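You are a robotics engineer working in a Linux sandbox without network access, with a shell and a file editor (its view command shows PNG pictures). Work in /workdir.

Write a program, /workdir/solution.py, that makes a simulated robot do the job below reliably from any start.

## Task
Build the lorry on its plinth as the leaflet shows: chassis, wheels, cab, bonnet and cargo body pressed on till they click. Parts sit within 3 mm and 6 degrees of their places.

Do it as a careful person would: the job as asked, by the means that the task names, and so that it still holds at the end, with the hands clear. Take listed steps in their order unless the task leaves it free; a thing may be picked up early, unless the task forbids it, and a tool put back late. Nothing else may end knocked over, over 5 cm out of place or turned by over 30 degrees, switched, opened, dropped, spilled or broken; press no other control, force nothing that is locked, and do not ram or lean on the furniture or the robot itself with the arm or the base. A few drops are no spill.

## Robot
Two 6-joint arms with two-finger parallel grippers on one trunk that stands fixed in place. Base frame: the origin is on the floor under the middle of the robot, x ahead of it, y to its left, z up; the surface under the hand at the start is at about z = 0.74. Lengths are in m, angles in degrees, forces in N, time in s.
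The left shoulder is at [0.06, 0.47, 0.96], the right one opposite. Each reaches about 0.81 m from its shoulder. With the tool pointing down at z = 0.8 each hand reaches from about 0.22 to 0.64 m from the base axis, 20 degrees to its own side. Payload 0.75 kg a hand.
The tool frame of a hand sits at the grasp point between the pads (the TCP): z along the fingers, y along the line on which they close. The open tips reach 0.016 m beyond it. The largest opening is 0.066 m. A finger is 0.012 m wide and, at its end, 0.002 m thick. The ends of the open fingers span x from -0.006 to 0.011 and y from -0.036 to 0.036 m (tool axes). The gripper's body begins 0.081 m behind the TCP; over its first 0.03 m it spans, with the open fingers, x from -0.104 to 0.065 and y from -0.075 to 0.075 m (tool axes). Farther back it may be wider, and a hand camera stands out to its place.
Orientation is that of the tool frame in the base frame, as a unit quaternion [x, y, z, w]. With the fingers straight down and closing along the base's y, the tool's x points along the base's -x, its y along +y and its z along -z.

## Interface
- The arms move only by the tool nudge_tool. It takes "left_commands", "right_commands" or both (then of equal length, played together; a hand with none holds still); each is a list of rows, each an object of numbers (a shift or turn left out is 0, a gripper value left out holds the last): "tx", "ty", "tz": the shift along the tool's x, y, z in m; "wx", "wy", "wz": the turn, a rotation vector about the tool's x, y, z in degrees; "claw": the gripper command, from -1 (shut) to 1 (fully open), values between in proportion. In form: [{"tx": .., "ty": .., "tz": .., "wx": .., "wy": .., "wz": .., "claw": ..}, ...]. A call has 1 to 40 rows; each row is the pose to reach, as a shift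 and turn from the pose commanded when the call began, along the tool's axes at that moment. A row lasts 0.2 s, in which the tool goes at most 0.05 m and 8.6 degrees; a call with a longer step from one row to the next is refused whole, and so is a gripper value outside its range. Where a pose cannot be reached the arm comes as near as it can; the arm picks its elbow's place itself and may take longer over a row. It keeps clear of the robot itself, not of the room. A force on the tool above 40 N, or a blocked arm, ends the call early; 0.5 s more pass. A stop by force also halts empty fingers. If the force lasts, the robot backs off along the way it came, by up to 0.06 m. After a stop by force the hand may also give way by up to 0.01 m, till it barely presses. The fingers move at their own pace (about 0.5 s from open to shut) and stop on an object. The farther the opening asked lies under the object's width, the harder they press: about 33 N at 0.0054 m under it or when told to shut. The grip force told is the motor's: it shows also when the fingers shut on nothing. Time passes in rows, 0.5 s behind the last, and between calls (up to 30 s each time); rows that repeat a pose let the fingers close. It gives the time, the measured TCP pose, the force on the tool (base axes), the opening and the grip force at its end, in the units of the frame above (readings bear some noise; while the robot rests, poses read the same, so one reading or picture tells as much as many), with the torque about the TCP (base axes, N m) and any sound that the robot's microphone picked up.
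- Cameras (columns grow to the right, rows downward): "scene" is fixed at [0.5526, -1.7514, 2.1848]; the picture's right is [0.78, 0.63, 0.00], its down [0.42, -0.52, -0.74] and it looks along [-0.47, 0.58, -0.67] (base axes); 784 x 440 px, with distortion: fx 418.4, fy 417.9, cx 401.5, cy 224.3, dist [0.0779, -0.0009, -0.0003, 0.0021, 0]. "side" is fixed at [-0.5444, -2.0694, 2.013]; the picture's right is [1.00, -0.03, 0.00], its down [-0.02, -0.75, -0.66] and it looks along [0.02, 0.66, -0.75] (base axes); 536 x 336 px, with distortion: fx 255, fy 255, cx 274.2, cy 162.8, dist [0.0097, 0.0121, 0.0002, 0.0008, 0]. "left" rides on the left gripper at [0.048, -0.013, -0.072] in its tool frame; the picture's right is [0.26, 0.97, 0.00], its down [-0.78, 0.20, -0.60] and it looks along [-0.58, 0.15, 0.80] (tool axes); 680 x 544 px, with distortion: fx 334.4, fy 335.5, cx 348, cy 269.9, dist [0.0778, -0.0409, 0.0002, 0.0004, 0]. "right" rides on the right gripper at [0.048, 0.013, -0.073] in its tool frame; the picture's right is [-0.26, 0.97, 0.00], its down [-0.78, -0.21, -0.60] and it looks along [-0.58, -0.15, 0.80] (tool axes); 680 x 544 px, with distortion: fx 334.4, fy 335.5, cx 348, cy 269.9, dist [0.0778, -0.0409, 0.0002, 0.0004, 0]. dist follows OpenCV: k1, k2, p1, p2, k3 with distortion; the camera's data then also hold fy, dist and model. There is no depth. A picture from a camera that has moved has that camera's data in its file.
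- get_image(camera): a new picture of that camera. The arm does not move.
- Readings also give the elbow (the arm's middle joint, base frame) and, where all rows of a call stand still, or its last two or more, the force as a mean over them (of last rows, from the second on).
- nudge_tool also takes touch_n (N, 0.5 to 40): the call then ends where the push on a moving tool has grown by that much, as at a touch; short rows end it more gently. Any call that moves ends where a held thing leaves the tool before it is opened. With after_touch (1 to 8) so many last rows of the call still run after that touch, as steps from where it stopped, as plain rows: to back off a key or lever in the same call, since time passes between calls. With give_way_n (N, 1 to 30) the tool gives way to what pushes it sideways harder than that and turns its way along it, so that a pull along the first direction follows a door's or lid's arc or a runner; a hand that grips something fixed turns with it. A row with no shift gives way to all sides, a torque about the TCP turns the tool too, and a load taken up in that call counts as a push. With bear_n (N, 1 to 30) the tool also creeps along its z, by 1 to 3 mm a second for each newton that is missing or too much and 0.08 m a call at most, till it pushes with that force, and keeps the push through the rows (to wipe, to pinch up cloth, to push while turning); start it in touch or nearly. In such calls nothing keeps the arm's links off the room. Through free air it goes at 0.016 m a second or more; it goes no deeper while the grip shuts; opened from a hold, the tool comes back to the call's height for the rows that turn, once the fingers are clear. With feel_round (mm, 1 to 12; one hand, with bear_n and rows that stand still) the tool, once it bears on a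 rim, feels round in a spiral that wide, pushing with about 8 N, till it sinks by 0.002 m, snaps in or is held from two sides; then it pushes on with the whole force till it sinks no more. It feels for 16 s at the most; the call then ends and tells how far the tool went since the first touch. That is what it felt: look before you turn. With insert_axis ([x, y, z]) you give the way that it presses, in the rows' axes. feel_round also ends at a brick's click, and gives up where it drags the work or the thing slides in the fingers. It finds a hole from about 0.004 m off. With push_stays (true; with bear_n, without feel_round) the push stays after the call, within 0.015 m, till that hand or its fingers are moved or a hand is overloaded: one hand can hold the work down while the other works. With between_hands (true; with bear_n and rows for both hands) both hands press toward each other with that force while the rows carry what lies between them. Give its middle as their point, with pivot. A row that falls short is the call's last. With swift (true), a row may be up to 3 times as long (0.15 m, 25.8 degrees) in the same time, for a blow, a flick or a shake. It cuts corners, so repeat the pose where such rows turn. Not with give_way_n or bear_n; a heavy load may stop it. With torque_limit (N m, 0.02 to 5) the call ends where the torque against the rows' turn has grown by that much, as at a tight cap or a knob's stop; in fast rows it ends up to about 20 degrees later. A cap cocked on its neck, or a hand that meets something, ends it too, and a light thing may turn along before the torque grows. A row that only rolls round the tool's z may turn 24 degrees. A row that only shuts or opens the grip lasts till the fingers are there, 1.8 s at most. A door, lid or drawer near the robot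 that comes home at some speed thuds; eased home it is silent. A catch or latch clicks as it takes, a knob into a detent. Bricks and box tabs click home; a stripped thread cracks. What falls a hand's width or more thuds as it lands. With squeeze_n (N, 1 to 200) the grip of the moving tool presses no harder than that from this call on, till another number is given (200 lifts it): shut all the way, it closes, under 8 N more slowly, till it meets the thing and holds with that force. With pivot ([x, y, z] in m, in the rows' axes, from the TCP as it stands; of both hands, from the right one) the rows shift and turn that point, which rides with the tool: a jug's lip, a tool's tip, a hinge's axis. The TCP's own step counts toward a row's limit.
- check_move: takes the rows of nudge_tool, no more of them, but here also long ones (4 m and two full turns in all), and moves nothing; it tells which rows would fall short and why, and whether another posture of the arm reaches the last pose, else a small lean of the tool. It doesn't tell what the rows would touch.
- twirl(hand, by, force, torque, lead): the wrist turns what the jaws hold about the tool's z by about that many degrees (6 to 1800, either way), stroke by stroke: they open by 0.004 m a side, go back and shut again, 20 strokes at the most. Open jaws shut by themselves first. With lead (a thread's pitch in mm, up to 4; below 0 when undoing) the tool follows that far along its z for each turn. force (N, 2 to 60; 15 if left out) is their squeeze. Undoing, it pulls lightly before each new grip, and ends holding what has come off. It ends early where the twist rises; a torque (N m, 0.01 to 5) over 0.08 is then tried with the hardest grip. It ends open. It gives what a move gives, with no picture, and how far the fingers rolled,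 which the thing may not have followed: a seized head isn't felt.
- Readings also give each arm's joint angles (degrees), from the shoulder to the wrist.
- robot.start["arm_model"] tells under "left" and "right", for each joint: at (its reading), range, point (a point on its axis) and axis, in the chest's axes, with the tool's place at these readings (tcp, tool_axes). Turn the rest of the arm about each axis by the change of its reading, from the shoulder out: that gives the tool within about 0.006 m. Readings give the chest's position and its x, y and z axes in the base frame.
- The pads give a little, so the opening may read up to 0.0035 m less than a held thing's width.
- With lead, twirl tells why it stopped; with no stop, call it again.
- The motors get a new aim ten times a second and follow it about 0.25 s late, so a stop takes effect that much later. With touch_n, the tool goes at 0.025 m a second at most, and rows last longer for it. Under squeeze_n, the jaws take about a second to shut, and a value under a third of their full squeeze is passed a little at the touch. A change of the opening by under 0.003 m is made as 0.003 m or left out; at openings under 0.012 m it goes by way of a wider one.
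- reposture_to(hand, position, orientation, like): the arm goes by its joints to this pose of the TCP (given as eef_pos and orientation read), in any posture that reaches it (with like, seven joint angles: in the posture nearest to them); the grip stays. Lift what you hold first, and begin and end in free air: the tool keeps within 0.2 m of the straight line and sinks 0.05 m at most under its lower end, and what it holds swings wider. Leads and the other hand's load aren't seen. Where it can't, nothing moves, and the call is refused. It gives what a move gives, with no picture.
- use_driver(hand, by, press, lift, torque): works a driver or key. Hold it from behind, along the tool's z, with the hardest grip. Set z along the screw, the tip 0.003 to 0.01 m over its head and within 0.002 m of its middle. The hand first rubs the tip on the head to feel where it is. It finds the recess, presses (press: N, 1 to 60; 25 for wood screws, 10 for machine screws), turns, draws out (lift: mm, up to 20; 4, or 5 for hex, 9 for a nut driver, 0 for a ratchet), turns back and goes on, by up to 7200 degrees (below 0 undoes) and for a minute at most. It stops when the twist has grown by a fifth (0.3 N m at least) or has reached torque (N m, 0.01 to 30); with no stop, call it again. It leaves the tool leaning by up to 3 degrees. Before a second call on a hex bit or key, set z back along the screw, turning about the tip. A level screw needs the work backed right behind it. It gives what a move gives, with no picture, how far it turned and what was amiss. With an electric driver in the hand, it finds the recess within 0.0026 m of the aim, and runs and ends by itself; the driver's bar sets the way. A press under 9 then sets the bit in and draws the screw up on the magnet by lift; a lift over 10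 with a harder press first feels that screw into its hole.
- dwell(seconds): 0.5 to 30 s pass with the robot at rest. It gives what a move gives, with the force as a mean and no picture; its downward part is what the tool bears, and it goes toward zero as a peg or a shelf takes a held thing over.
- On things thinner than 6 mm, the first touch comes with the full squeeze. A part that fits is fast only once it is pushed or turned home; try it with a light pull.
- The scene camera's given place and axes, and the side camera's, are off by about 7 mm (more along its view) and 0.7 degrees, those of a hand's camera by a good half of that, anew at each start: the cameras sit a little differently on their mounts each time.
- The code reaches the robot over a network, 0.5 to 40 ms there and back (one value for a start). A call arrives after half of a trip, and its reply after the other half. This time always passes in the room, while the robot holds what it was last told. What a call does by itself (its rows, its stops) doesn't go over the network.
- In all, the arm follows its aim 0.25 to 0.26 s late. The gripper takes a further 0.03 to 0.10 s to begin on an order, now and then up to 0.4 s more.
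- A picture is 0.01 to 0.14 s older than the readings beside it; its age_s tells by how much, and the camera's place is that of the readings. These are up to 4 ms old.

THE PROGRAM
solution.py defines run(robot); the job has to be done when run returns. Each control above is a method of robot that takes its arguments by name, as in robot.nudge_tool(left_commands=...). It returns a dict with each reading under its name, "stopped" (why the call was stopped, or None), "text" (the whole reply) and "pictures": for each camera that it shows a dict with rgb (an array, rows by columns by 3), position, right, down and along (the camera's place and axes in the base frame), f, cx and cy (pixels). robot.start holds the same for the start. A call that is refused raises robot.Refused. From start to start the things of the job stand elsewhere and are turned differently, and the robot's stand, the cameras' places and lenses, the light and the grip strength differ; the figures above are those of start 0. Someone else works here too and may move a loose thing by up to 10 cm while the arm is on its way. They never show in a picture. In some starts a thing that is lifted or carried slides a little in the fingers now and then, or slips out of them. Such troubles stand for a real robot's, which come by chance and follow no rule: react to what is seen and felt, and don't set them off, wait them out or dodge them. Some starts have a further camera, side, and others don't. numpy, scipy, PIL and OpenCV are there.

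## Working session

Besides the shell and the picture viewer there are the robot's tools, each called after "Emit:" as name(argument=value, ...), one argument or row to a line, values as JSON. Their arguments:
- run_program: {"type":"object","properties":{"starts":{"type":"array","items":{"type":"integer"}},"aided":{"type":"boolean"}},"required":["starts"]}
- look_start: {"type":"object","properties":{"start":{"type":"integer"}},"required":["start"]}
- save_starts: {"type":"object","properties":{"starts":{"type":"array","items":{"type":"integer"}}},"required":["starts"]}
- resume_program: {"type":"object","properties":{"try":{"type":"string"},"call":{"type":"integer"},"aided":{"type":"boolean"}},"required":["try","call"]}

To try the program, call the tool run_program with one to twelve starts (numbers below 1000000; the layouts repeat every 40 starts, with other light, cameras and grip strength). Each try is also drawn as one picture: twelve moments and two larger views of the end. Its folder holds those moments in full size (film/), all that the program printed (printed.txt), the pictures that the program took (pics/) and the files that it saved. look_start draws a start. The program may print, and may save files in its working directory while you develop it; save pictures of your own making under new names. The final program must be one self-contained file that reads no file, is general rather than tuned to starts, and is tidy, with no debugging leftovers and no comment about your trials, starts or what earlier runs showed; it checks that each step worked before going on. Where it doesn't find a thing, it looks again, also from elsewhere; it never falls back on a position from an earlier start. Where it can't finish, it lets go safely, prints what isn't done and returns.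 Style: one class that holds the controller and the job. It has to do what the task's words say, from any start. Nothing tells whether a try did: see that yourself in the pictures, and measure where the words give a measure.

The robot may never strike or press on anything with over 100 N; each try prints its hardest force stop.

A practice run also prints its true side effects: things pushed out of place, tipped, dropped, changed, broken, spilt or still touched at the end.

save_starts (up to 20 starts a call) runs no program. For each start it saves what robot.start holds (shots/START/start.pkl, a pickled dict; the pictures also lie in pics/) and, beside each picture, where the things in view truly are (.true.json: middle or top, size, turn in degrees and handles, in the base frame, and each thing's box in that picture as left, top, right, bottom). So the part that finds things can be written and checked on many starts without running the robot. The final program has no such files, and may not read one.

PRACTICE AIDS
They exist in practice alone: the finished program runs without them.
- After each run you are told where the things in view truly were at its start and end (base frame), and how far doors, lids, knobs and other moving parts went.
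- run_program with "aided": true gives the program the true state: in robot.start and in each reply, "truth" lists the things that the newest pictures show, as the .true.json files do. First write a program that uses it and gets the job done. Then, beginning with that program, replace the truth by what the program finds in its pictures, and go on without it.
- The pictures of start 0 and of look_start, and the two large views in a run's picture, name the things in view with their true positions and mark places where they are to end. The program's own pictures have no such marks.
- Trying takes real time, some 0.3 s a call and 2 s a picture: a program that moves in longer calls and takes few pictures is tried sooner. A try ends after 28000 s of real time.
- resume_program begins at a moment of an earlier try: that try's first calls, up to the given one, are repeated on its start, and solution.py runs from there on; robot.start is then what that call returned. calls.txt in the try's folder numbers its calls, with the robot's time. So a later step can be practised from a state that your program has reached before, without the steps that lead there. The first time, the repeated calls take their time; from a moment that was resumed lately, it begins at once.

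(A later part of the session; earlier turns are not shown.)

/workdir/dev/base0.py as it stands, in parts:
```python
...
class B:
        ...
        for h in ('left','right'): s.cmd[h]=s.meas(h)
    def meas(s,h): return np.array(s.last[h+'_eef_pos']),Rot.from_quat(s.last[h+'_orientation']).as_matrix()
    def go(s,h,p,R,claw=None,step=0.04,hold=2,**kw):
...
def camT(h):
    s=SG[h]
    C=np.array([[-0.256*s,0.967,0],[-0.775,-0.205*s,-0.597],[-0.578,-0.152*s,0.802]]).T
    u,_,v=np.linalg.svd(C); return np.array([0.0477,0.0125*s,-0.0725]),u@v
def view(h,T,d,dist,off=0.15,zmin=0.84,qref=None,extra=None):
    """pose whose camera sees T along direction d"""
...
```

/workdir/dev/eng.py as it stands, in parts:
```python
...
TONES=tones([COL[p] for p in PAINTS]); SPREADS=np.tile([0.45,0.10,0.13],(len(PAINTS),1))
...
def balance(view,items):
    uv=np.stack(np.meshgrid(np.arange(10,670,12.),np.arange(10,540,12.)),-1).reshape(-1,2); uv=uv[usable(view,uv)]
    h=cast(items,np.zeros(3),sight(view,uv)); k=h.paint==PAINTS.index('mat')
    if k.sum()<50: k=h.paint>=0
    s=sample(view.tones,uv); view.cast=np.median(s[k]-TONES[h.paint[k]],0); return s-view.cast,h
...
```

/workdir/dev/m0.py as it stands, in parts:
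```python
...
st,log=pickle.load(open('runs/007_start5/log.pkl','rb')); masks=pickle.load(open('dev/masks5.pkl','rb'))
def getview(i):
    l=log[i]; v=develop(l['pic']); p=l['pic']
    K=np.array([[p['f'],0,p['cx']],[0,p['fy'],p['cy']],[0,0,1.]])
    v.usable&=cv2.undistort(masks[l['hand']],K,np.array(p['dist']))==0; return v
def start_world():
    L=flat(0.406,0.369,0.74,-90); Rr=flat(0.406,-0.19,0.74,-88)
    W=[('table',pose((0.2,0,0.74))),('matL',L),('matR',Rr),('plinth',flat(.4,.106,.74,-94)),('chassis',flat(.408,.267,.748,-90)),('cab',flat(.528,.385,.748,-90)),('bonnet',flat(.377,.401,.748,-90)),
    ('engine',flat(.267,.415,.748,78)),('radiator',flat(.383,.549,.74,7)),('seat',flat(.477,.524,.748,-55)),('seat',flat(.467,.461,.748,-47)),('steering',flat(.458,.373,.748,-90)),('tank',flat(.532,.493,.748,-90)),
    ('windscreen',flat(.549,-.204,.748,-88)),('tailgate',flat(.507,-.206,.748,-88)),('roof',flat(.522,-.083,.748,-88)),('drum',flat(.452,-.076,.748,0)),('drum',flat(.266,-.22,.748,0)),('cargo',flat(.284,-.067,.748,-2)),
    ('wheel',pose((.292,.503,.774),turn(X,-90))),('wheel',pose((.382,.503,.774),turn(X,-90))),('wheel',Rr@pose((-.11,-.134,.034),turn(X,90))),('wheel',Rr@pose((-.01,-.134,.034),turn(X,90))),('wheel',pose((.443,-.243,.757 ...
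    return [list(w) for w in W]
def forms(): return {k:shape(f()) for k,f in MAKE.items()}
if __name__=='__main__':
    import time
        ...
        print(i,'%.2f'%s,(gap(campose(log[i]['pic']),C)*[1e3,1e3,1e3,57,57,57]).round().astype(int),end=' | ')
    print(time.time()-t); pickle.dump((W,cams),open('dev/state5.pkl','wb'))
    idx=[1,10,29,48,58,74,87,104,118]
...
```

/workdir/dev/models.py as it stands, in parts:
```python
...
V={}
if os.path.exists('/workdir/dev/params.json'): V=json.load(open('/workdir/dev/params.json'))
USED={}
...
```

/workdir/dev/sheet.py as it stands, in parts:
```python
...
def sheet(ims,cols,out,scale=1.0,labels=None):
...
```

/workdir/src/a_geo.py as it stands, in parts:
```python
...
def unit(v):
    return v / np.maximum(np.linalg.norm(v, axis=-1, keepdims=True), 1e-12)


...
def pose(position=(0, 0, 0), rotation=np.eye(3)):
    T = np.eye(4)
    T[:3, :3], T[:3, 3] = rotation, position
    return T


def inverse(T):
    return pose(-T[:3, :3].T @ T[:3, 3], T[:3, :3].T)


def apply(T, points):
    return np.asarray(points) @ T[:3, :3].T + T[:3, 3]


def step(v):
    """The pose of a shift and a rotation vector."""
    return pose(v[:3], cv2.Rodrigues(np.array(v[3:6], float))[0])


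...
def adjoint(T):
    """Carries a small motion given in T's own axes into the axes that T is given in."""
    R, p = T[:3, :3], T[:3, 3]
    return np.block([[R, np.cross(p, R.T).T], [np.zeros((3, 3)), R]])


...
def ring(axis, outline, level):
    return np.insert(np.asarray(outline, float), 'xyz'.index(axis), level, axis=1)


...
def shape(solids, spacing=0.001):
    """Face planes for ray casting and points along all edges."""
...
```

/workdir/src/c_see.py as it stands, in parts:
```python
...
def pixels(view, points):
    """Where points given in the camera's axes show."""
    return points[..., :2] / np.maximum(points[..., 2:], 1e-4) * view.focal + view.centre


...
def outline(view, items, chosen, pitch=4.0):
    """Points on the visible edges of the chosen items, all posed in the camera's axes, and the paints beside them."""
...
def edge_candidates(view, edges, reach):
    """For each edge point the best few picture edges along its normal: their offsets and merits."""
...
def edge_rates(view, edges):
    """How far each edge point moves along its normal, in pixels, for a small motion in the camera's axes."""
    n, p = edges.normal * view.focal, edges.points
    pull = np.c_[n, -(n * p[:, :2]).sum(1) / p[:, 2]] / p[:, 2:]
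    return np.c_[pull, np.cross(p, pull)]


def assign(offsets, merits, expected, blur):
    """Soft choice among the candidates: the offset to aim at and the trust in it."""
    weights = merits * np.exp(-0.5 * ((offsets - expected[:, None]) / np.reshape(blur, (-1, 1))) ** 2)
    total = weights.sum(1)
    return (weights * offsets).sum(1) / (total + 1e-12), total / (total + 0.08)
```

View /tmp/a.png

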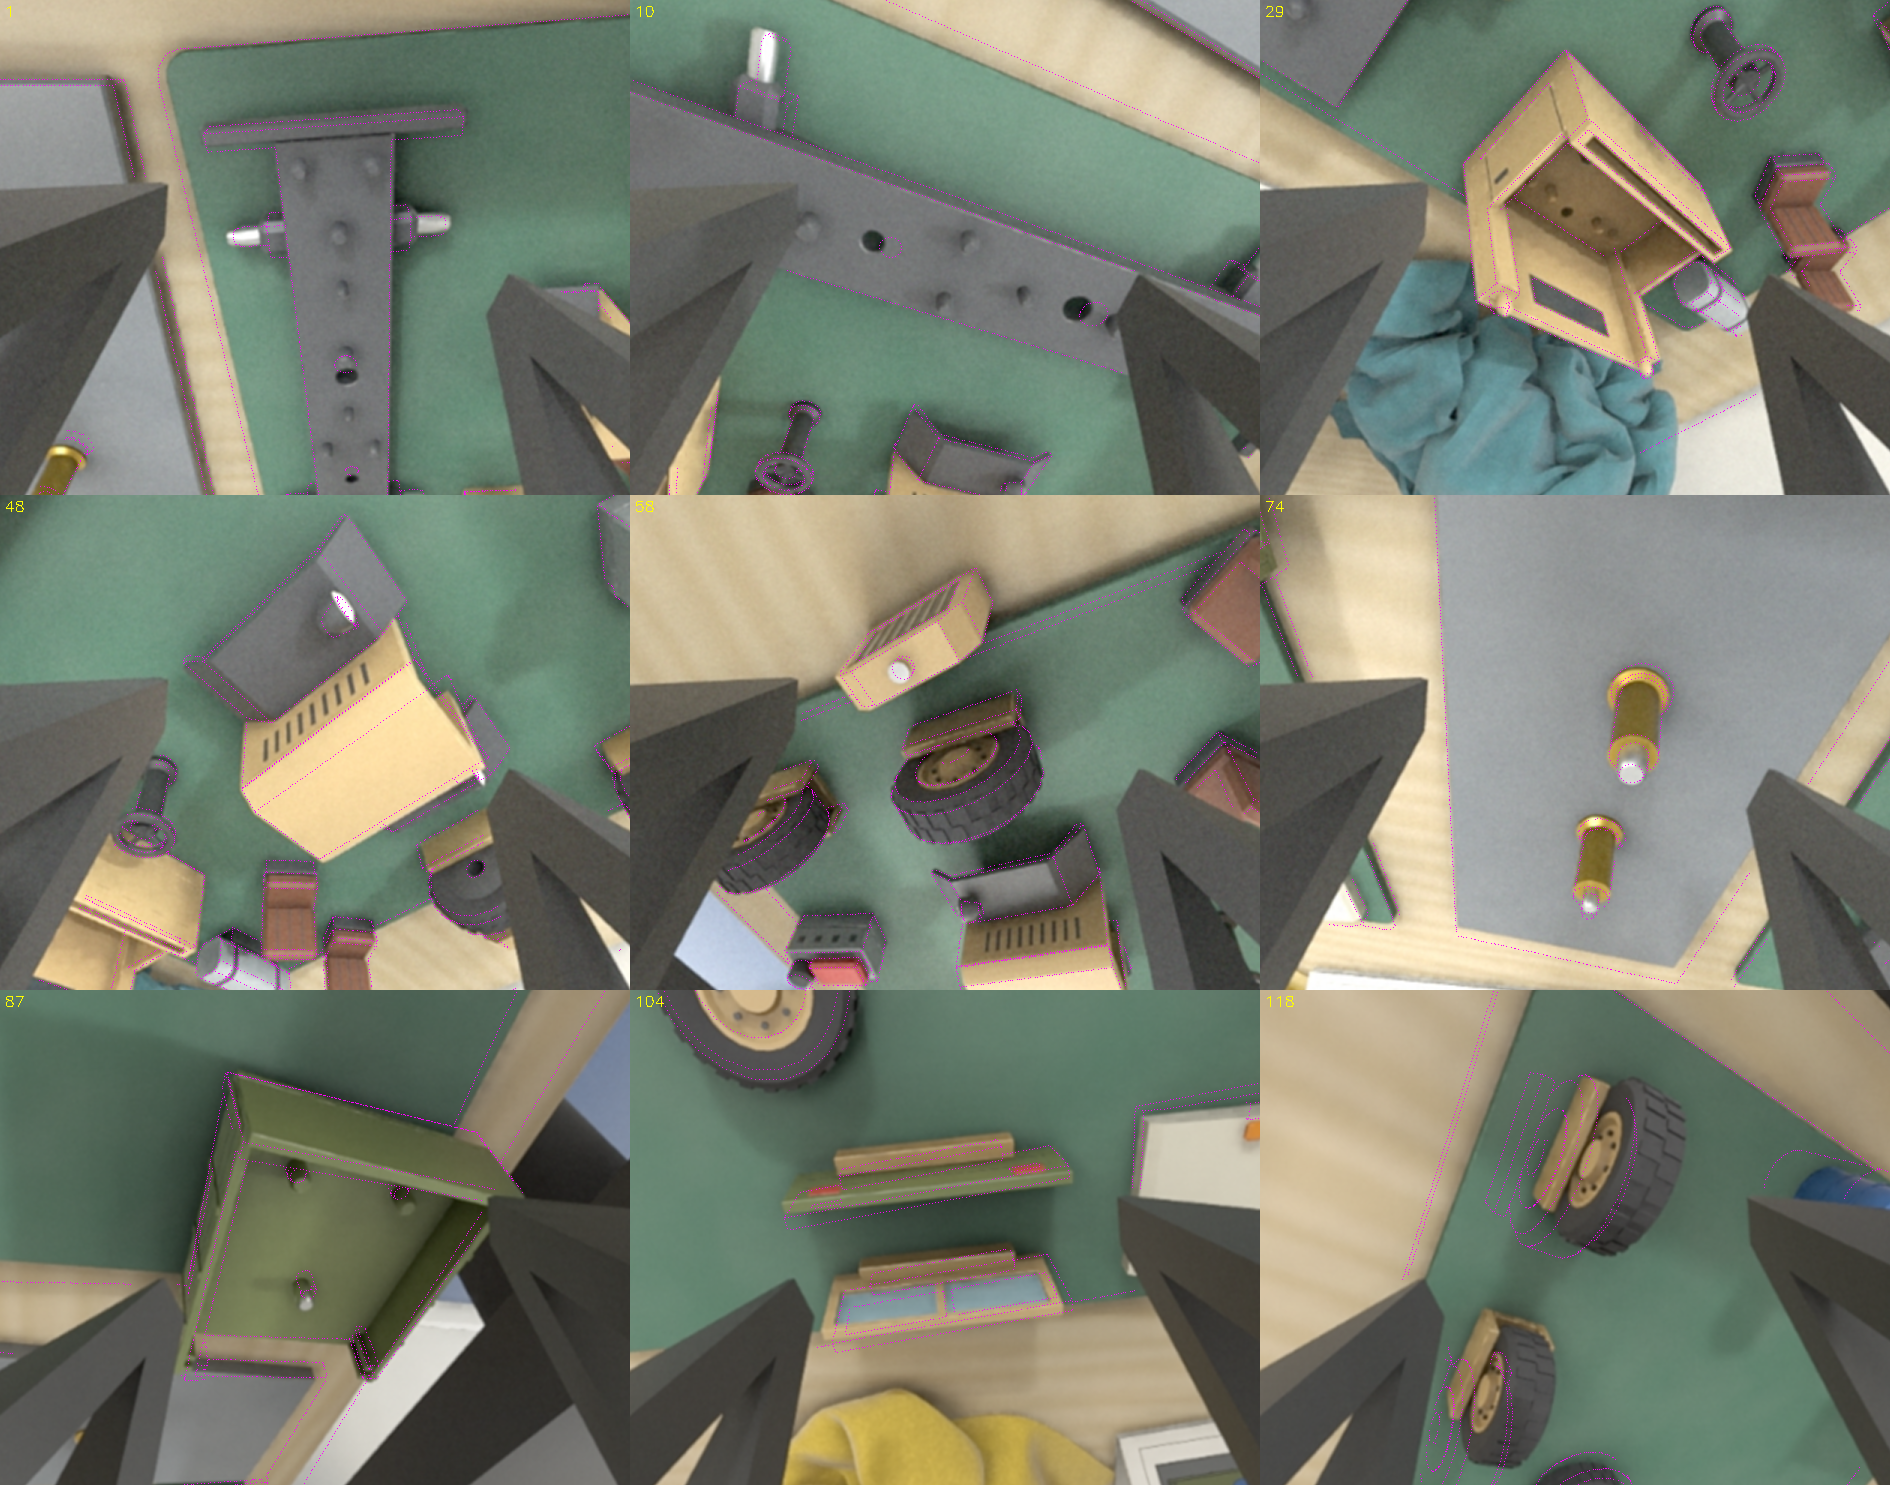

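```bash
cd /workdir; cat > dev/ba.py <<'EOF'
from m0 import *
import scipy.sparse as sp, base0
from scipy.optimize import least_squares
def interp(solids,spacing=0.001):
    I,J,Wt=[],[],[]; off=0; r=0
    for a,b,_ in solids:
        n=len(a); Vv=np.vstack([a,b])/1000
        for i in range(n):
            for p,q in ((i,(i+1)%n),(n+i,n+(i+1)%n),(i,n+i)):
                c=max(1,round(np.linalg.norm(Vv[q]-Vv[p])/spacing)); f=(np.arange(c)+.5)/c
                I+=list(range(r,r+c))*2; J+=[off+p]*c+[off+q]*c; Wt+=list(1-f)+list(f); r+=c
        off+=2*n
    return sp.csr_matrix((Wt,(I,J)),shape=(r,off))
def verts(s): return np.vstack([np.vstack(x[:2]) for x in s])/1000
def derivs(names):
    D={}
    for n in names:
        USED.clear(); s=MAKE[n](); M=interp(s); v0=verts(s); D[n]={}
        for k,d in list(USED.items()):
            old=V.get(k,d); V[k]=old+0.01; D[n][k]=(M@((verts(MAKE[n]())-v0)/0.01),d); V[k]=old
    return D
def kincam(h,q,x,sg=None):
    """x: 6 offsets(deg), 6 mount(mm,deg), 3 sag"""
    q=np.array(q,float); a2=np.radians(q[1]+11.31); a3=np.radians(q[1]+q[2])
    _,R=base0.fk(h,q); rad=base0.Rz(base0.SG[h]*q[0])[:,0]; tz=R[:,2]@rad
    dq=np.array(x[:6]); dq[1]+=x[12]*(np.sin(a2)*1.0+0.55*np.sin(a3)+0.2*tz); dq[2]+=x[13]*(np.sin(a3)+0.35*tz)
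    ax=base0.Rz(base0.SG[h]*q[0])@base0.Ry(q[1]+q[2])@base0.Rz(base0.SG[h]*q[3])
    tq=np.cross(R[:,2],-Z); dq[4]+=x[14]*(tq@ax[:,1]); dq[3]+=x[15]*(tq@ax[:,2])*base0.SG[h]
    p,R=base0.fk(h,q+dq); c,C=base0.camT(h)
    return pose(p,R)@pose(c,C)@step(np.array(x[6:12])*([1e-3]*3+[np.pi/180]*3))
SC=np.array([1e3]*3+[180/np.pi*3]*3)
def qof(l): return base0.ik(l['hand'],l['read'][l['hand']+'_eef_pos'],Rotation.from_quat(l['read'][l['hand']+'_orientation']).as_matrix())
def fitkin(cams,good):
    out={}; pred=list(cams)
    for h in ('left','right'):
        ii=[i for i,l in enumerate(log) if l['hand']==h]; Q={i:qof(log[i]) for i in ii}
        f=lambda x:np.r_[np.concatenate([gap(kincam(h,Q[i],x),cams[i])*SC*good[i] for i in ii]),x/np.array([3]*6+[4]*3+[.5]*3+[2]*4)]
        r=least_squares(f,np.zeros(16),loss='soft_l1',max_nfev=15); out[h]=r.x
        for i in ii: pred[i]=kincam(h,Q[i],r.x)
        E=np.array([gap(pred[i],cams[i])*SC for i in ii]); print(h,r.x.round(2),'mad',(np.median(np.abs(E),0)*1.48/[1,1,1,3,3,3]).round(2))
    return out,pred
def ba(W,cams,pred,views,reach,blurs,psig=1.5,ps=1.0,W0=None):
    F=forms(); names=sorted({n for n,_ in W}); D=derivs(names); keys=sorted({k for n in D for k in D[n]}); ki={k:j for j,k in enumerate(keys)}; dflt={k:D[n][k][1] for n in D for k in D[n]}
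    nc,nb=len(cams),len(W); N=6*nc+6*nb+len(keys); data=[]
    for i,v in views.items():
        its=[(F[n],inverse(cams[i])@T) for n,T in W]; balance(v,its)
        e=outline(v,its,range(1,nb),3.0); o,m=edge_candidates(v,e,reach); Jc=edge_rates(v,e); J=np.zeros((len(o),6+6*nb+len(keys))); J[:,:6]=-Jc
        for b in np.unique(e.item):
            k=e.item==b; Tb=its[b][1]; J[k,6+6*b:12+6*b]=Jc[k]@adjoint(Tb)
            for key,(dp,_) in D[W[b][0]].items(): J[k,6+6*nb+ki[key]]=((dp[e.index[k]]@Tb[:3,:3].T)*Jc[k,:3]).sum(1)
        cols=np.r_[6*i+np.arange(6),6*nc+np.arange(J.shape[1]-6)]; used=np.abs(J).sum(0)>0
        data.append((i,cols[used],J[:,used].astype('f4'),o,m,e.item))
    prior=np.zeros(N); sig=np.ones(N)
    for i in range(nc): prior[6*i:6*i+6]=gap(cams[i],pred[i]); sig[6*i:6*i+6]=psig/SC
    for b,(n,T) in enumerate(W):
        s=6*nc+6*b; prior[s:s+6]=gap(T,W0[b][1])
        sig[s:s+6]=[.005]*3+[.03,.03,1e-5] if n=='wheel' else [.005,.005,1e-5,1e-5,1e-5,.02] if n[:3]=='mat' else [.0003,.0003,1e-5,1e-5,1e-5,.006]
    for k,j in ki.items(): prior[6*nc+6*nb+j]=dflt[k]-V.get(k,dflt[k]); sig[6*nc+6*nb+j]=ps
    d=np.zeros(N)
    for b in blurs:
        for _ in range(3):
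            H=np.diag(1/sig**2); g=prior/sig**2; sc={}
            for i,cols,J,o,m,it in data:
                t,w=assign(o,m,J@d[cols],b); sc[i]=w.mean(); w=w/max(b,1.2)**2/2
                Jw=J.astype('f8')*w[:,None]; H[np.ix_(cols,cols)]+=J.T@Jw; g[cols]+=Jw.T@t
            d=np.linalg.solve(H,g)
    for i in range(nc): cams[i]=cams[i]@step(d[6*i:6*i+6])
    for b in range(nb): W[b][1]=W[b][1]@step(d[6*nc+6*b:][:6])
    for k,j in ki.items(): V[k]=round(V.get(k,dflt[k])+d[6*nc+6*nb+j],3)
    print('reach',reach,'score',np.mean(list(sc.values())).round(3),flush=True)
    return sc
def save(W,cams):
    pickle.dump((W,cams),open('dev/state5.pkl','wb')); json.dump(V,open('dev/params.json','w'),indent=0)
def showV():
    for p in sorted({k.split('.')[0] for k in V}): print(p,' '.join('%s=%.1f'%(k.split('.')[1],v) for k,v in V.items() if k.split('.')[0]==p))
def colours(W,cams,views):
    F=forms(); S=[];Pn=[]
    for i,v in views.items():
        its=[(F[n],inverse(cams[i])@T) for n,T in W]; s,h=balance(v,its); S.append(s); Pn.append(h.paint)
    S=np.vstack(S);Pn=np.concatenate(Pn)
    for j,p in enumerate(PAINTS):
        if (Pn==j).sum()>10:
            m=np.median(S[Pn==j],0); print(p,m.round(2),TONES[j].round(2),(1.48*np.median(np.abs(S[Pn==j]-m),0)).round(2),(Pn==j).sum())
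class Lazy(dict):
    def items(s): return ((i,getview(i)) for i in range(len(log)))
if __name__=='__main__':
    W,cams=pickle.load(open('dev/state5.pkl','rb')); W0=start_world(); views=Lazy()
    for rnd,(reach,blurs,psig) in enumerate([(20,(9,6,4),2),(16,(7,4,3),1.5),(10,(4,3,2),1.5),(6,(2.5,1.5),2),(4,(1.5,1),2)]):
        x,pred=fitkin(cams,np.ones(len(cams)))
        if rnd<3: cams=list(pred)
        ba(W,cams,pred,views,reach,blurs,psig,1.0 if rnd>1 else 0.6,W0)
    save(W,cams); showV(); colours(W,cams,views)
    for n,T in W: print(n,T[:3,3].round(4),np.degrees(np.arctan2(T[1,0],T[0,0])).round(1),end=' | ')
EOF
time OMP_NUM_THREADS=1 python3 dev/ba.py
```

```text
left [ 1.09 -0.14 -0.42 -2.69 -0.18  0.35 -1.13  0.47  2.16 -0.07 -0.38 -0.24
  0.01  0.62 -0.13  0.51] mad [1.65 2.15 1.62 0.73 0.57 0.42]
right [ 0.65  0.62 -0.38 -1.23 -0.43 -1.87  0.51  0.54 -2.64  0.28  1.14  0.34
 -0.47  0.64 -0.22  0.64] mad [3.12 3.07 2.49 1.54 1.49 1.32]
reach 20 score 0.44
left [ 1.3  -0.07  0.2  -3.17 -0.25  0.65 -1.48  1.16  2.09 -0.07 -0.18 -0.13
  0.12 -0.27  0.17 -0.01] mad [0.63 0.66 0.42 0.13 0.13 0.14]
right [ 0.95 -0.36  0.34 -2.12 -0.5  -3.33  0.81 -0.27 -2.45  0.45  0.17  0.03
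  0.23 -0.19  0.24  0.23] mad [1.27 1.06 0.75 0.3  0.19 0.2 ]
reach 16 score 0.443
left [ 1.34 -0.1   0.3  -3.24 -0.21  0.73 -1.63  1.19  2.07 -0.07 -0.14 -0.1
  0.18 -0.44  0.22 -0.05] mad [0.49 0.48 0.34 0.12 0.1  0.09]
right [ 1.07 -0.41  0.37 -2.35 -0.62 -3.49  0.28 -0.72 -2.61  0.36  0.15  0.02
  0.22 -0.16  0.19  0.17] mad [0.54 0.38 0.37 0.14 0.1  0.09]
reach 10 score 0.415
left [ 1.34 -0.09  0.33 -3.25 -0.22  0.75 -1.68  1.29  1.84 -0.08 -0.12 -0.09
  0.17 -0.47  0.18 -0.06] mad [0.49 0.52 0.42 0.12 0.13 0.07]
right [ 1.11 -0.3   0.21 -2.44 -0.74 -3.52 -0.06 -0.67 -3.14  0.3   0.19  0.06
  0.14  0.1  -0.06  0.03] mad [0.53 0.36 0.35 0.1  0.09 0.07]
reach 6 score 0.403
left [ 1.35 -0.1   0.33 -3.26 -0.22  0.78 -1.73  1.29  1.78 -0.08 -0.12 -0.09
  0.18 -0.46  0.16 -0.06] mad [0.61 0.56 0.43 0.12 0.13 0.08]
right [ 1.13 -0.32  0.27 -2.46 -0.8  -3.53 -0.22 -0.66 -3.27  0.29  0.22  0.08
  0.14  0.1  -0.1  -0.01] mad [0.57 0.34 0.29 0.08 0.09 0.05]
reach 4 score 0.379
bonnet w=23.4 x0=-28.3 x1=35.3 zr=44.0 c=6.3 fz=22.1 f0=-22.9 f1=19.1 W=52.1 wi=16.9 z0=-0.2 fa=12.2 fx=35.2 fb=7.1 ly=40.0 lz=27.7 lr=5.2 lx=-21.9 lr2=5.0
cab dash=43.9 back=72.0 floor=8.9 d1=-20.9 b0=26.5 si=43.1 s0=-27.7 s1=-23.3 sw=42.3 ww=22.0 w0=50.1 w1=64.1 so=46.0 door=35.8 p0=18.2 p1=38.1 px=23.5 py=40.0 pr=2.4
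cargo floor=16.0 z0=12.4 h=40.2 wo=50.0 wi=46.4 fx=-56.1 fw=49.9 bx=54.0 by=20.1 g0=52.0 g1=52.2 gy=42.1 g2=60.0 dx=-35.0 dy=21.9 dr=3.7 dh=26.2 sx=20.0 sr=3.4 sh=29.3
chassis top=23.9 w=19.9 x0=-138.8 bot=14.5 bx=-138.3 bw=43.7 bz0=14.9 bz1=22.7 a0=-98.1 a1=87.4 az=8.4 ab=4.2 aw=31.5 ah=14.1 ar=3.0 ae=44.0 at=3.0 h0=-33.1 hr0=5.2 h1=41.9 hr1=3.5
cradle hx=23.2 in=9.6 out=13.6 h=25.2
drum r=14.6 h=43.2
engine h=24.7 z0=8.7 bx=21.8 by=12.9 r0=-20.2 r1=7.9 rw=8.9 rh=30.4 ax=14.8 ar=6.6
holder in=3.0 out=8.7 hy=29.9 h=16.8
matL hx=165.0 hy=165.1 r=8.2 c0=-115.8 c1=-25.8 cy=128.2
matR hx=165.1 hy=164.9 r=8.3 c0=-115.7 c1=-10.9 cy=-128.2 h0=98.3 h1=140.2 hy0=-18.0
plinth h=11.5 x0=-34.8 r0=4.8 x1=40.4 r1=3.4 rf=10.4 hf=16.4 rf2=7.9 r=7.9 top=48.2
radiator h=44.2 c=6.0 d=6.2 t=6.1 gw=18.0 g0=2.0 g1=37.2 cr=2.9
roof a=8.3 b=11.6 c=13.6 y=42.2 y2=15.2 l0=-28.5 l1=-22.2 ld=13.0 lw=2.9
seat z0=9.8 z1=14.0 x0=5.2 bx=11.9 by=12.9 c=-0.0 c2=1.8 w=12.1
steering rb=7.5 hb=3.0 r=4.7 hc=34.8 R0=7.8 R1=11.7 z=36.8 z1=37.2
tailgate y0=27.9 y1=38.1 z0=17.5 z1=23.4
tank z0=9.4 c=3.6 z1=30.9 w=9.9 bx=8.8 by=18.9 s0=15.4 s1=18.6
wheel w=9.1 R=25.7 c=0.1 r2=23.4 rim=15.1 rz=0.6 hub=5.3 hz=0.7 hr=5.9
windscreen y0=1.7 y1=37.9 z0=14.9 z1=35.1
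mat [ 4.49 -0.51 -0.02] [ 4.49 -0.51 -0.02] [0.18 0.04 0.02] 60586
wood [ 5.07 -0.11 -0.3 ] [ 5.12  0.16 -0.41] [0.24 0.06 0.05] 57766
slate [ 4.81 -0.23  0.03] [ 4.87 -0.03  0.06] [0.18 0.03 0.02] 14438
brass [ 4.16  0.01 -1.02] [ 4.46  0.25 -1.44] [0.34 0.06 0.22] 544
steel [ 5.06 -0.2  -0.05] [ 5.17  0.   -0.03] [0.32 0.04 0.06] 290
black [ 4.49 -0.22  0.01] [4.37 0.   0.05] [0.27 0.03 0.03] 11710
hole [ 3.55 -0.24 -0.02] [ 3.42 -0.06 -0.03] [0.55 0.07 0.05] 169
tan [ 5.03 -0.03 -0.48] [ 5.13  0.2  -0.54] [0.36 0.05 0.06] 10244
floor [ 4.32  0.02 -0.55] [ 4.41  0.29 -0.65] [0.3  0.05 0.08] 1291
glass [ 4.92 -0.37  0.12] [ 4.94 -0.23  0.18] [0.16 0.06 0.06] 242
pane [ 4.28 -0.25  0.  ] [ 4.42 -0.06  0.09] [0.09 0.09 0.12] 251
red [ 4.7   0.65 -0.53] [ 4.44  1.28 -0.79] [0.28 0.23 0.15] 262
grey [ 4.9  -0.26  0.02] [ 5.03 -0.03  0.05] [0.53 0.04 0.03] 1212
leather [ 4.41  0.18 -0.44] [ 4.48  0.58 -0.58] [0.19 0.07 0.08] 1675
olive [ 4.34 -0.28 -0.39] [ 4.41 -0.13 -0.57] [0.41 0.03 0.11] 4698
blue [ 4.41 -0.64  0.65] [ 4.5  -0.51  0.84] [0.48 0.16 0.13] 1085
cream [ 5.31 -0.19 -0.13] [ 5.31  0.05 -0.15] [0.13 0.04 0.01] 2113
amber [ 4.75  0.21 -0.74] [ 4.73  0.59 -1.14] [0.26 0.18 0.38] 55
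stand [ 4.44 -0.04 -0.5 ] [ 4.76  0.27 -0.7 ] [0.36 0.07 0.12] 1558
tyre [ 3.99 -0.2  -0.02] [4.27 0.   0.06] [0.28 0.04 0.04] 3718
white [ 5.5  -0.19 -0.04] [ 5.48  0.   -0.04] [0.2  0.01 0.06] 17
grille [ 4.02 -0.2  -0.25] [ 4.1  -0.08 -0.01] [0.37 0.12 0.15] 190
table [0.2  0.   0.74] 0.0 | matL [0.41   0.3751 0.74  ] -0.0 | matR [ 0.4081 -0.1924  0.74  ] 2.4 | plinth [0.4001 0.1059 0.74  ] -4.1 | chassis [0.408  0.2671 0.748 ] -0.0 | cab [0.5282 0.3852 0.748 ] -0.0 | bonnet [0.377  0.4012 0.748 ] 0.0 | engine [0.2671 0.4154 0.748 ] 168.2 | radiator [0.3826 0.5497 0.74  ] 97.4 | seat [0.4771 0.5243 0.748 ] 34.7 | seat [0.4671 0.4618 0.748 ] 42.9 | steering [0.4582 0.3733 0.748 ] 0.0 | tank [0.5323 0.4933 0.748 ] -0.0 | windscreen [ 0.5489 -0.2045  0.748 ] 2.4 | tailgate [ 0.5068 -0.2062  0.748 ] 2.4 | roof [ 0.5218 -0.0835  0.748 ] 2.4 | drum [ 0.4524 -0.0763  0.748 ] 90.0 | drum [ 0.2661 -0.2204  0.748 ] 90.0 | cargo [ 0.2836 -0.0675  0.748 ] 88.1 | wheel [0.2917 0.5038 0.7712] -0.2 | wheel [0.3824 0.5038 0.7712] 0.1 | wheel [ 0.2958 -0.3253  0.7712] 1.9 | wheel [ 0.3887 -0.3216  0.7727] 1.2 | wheel [ 0.4515 -0.2476  0.7553] -0.0 | 
real	2m18.175s
user	2m9.726s
sys	0m4.097s
```

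```bash
cd /workdir; cat > dev/show.py <<'EOF'
from m0 import *
def vcam(view,C,target,half,px):
    """upright virtual camera looking at target; half = half width in m"""
    a=unit(target-C[:3,3]); r=unit(np.cross(a,Z)) if abs(a[2])<0.97 else unit(np.cross(a,X)); R=np.c_[r,np.cross(a,r),a]
    f=px/2/half*np.linalg.norm(target-C[:3,3]); K2=np.array([[f,0,px/2],[0,f,px/2],[0,0,1]])
    K=np.array([[view.focal[0],0,view.centre[0]],[0,view.focal[1],view.centre[1]],[0,0,1]])
    return K2@R.T@C[:3,:3]@np.linalg.inv(K)
def crop(view,C,world,target,half,px=380,over=True,gamma=0.65,chosen=None):
    H=vcam(view,C,np.array(target),half,px)
    im=cv2.warpPerspective(((np.clip(view.rgb,0,255)/255)**gamma*255).astype('u1')[...,::-1],H,(px,px),flags=cv2.INTER_CUBIC)
    if over:
        e=outline(view,[(f,inverse(C)@T) for f,T in world],chosen or range(len(world)),2.0)
        for u,v in cv2.perspectiveTransform(e.uv[None],H)[0].round().astype(int):
            if 0<=u<px-1 and 0<=v<px-1: im[v:v+1+(px>300),u:u+2]=(255,0,255)
    return im
def ortho(view,C,T,axis,level,lims,s=5,gamma=0.6,stretch=True):
    (a0,a1),(b0,b1)=lims; A,B=np.meshgrid(np.arange(a0,a1,1/s),np.arange(b1,b0,-1/s))
    Pw=apply(inverse(C)@T,ring(axis,np.c_[A.ravel(),B.ravel()],level)/1000)
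    m=pixels(view,Pw).reshape(A.shape+(2,)).astype('f'); im=cv2.remap(view.rgb,m,None,cv2.INTER_CUBIC)
    lo,hi=np.percentile(im,[0.5,97]) if stretch else (0,255); im=(np.clip((im-lo)/(hi-lo),0,1)**gamma*255).astype('u1')[...,::-1].copy()
    for a in range(int(np.ceil(a0/10))*10,int(a1),10):
        for b in range(int(np.ceil(b0/10))*10,int(b1),10): cv2.drawMarker(im,(int(round((a-a0)*s)),int(round((b1-b)*s))),(0,255,255),cv2.MARKER_CROSS,4)
        cv2.putText(im,str(a),(int((a-a0)*s)-8,im.shape[0]-3),0,0.35,(255,0,255))
    for b in range(int(np.ceil(b0/10))*10,int(b1),10): cv2.putText(im,str(b),(0,int((b1-b)*s)+3),0,0.35,(255,0,255))
    return im
if __name__=='__main__':
    W,cams=pickle.load(open('dev/state5.pkl','rb')); F=forms(); world=[(F[n],T) for n,T in W]; ims=[]; lab=[]
    for b,half,idx,*off in eval(sys.argv[1]):
        f,T=world[b]; c=apply(T,(f.low+f.high)/2 if not off else np.array(off[0])/1000)
        for i in idx: ims.append(crop(getview(i),cams[i],world,c,half/1000)); lab.append('%s %d'%(W[b][0],i))
    sheet(ims,5,sys.argv[2] if len(sys.argv)>2 else '/tmp/a.png',1,lab)
EOF
python3 dev/show.py '[(20,36,[53,54,55,58]),(23,36,[106]),(10,30,[39,41,42,43,44]),(12,36,[35,37]),(11,28,[21,22,24]),(7,32,[68,70]),(8,34,[62,65]),(16,30,[92])]'
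```

```text
(no output)
```

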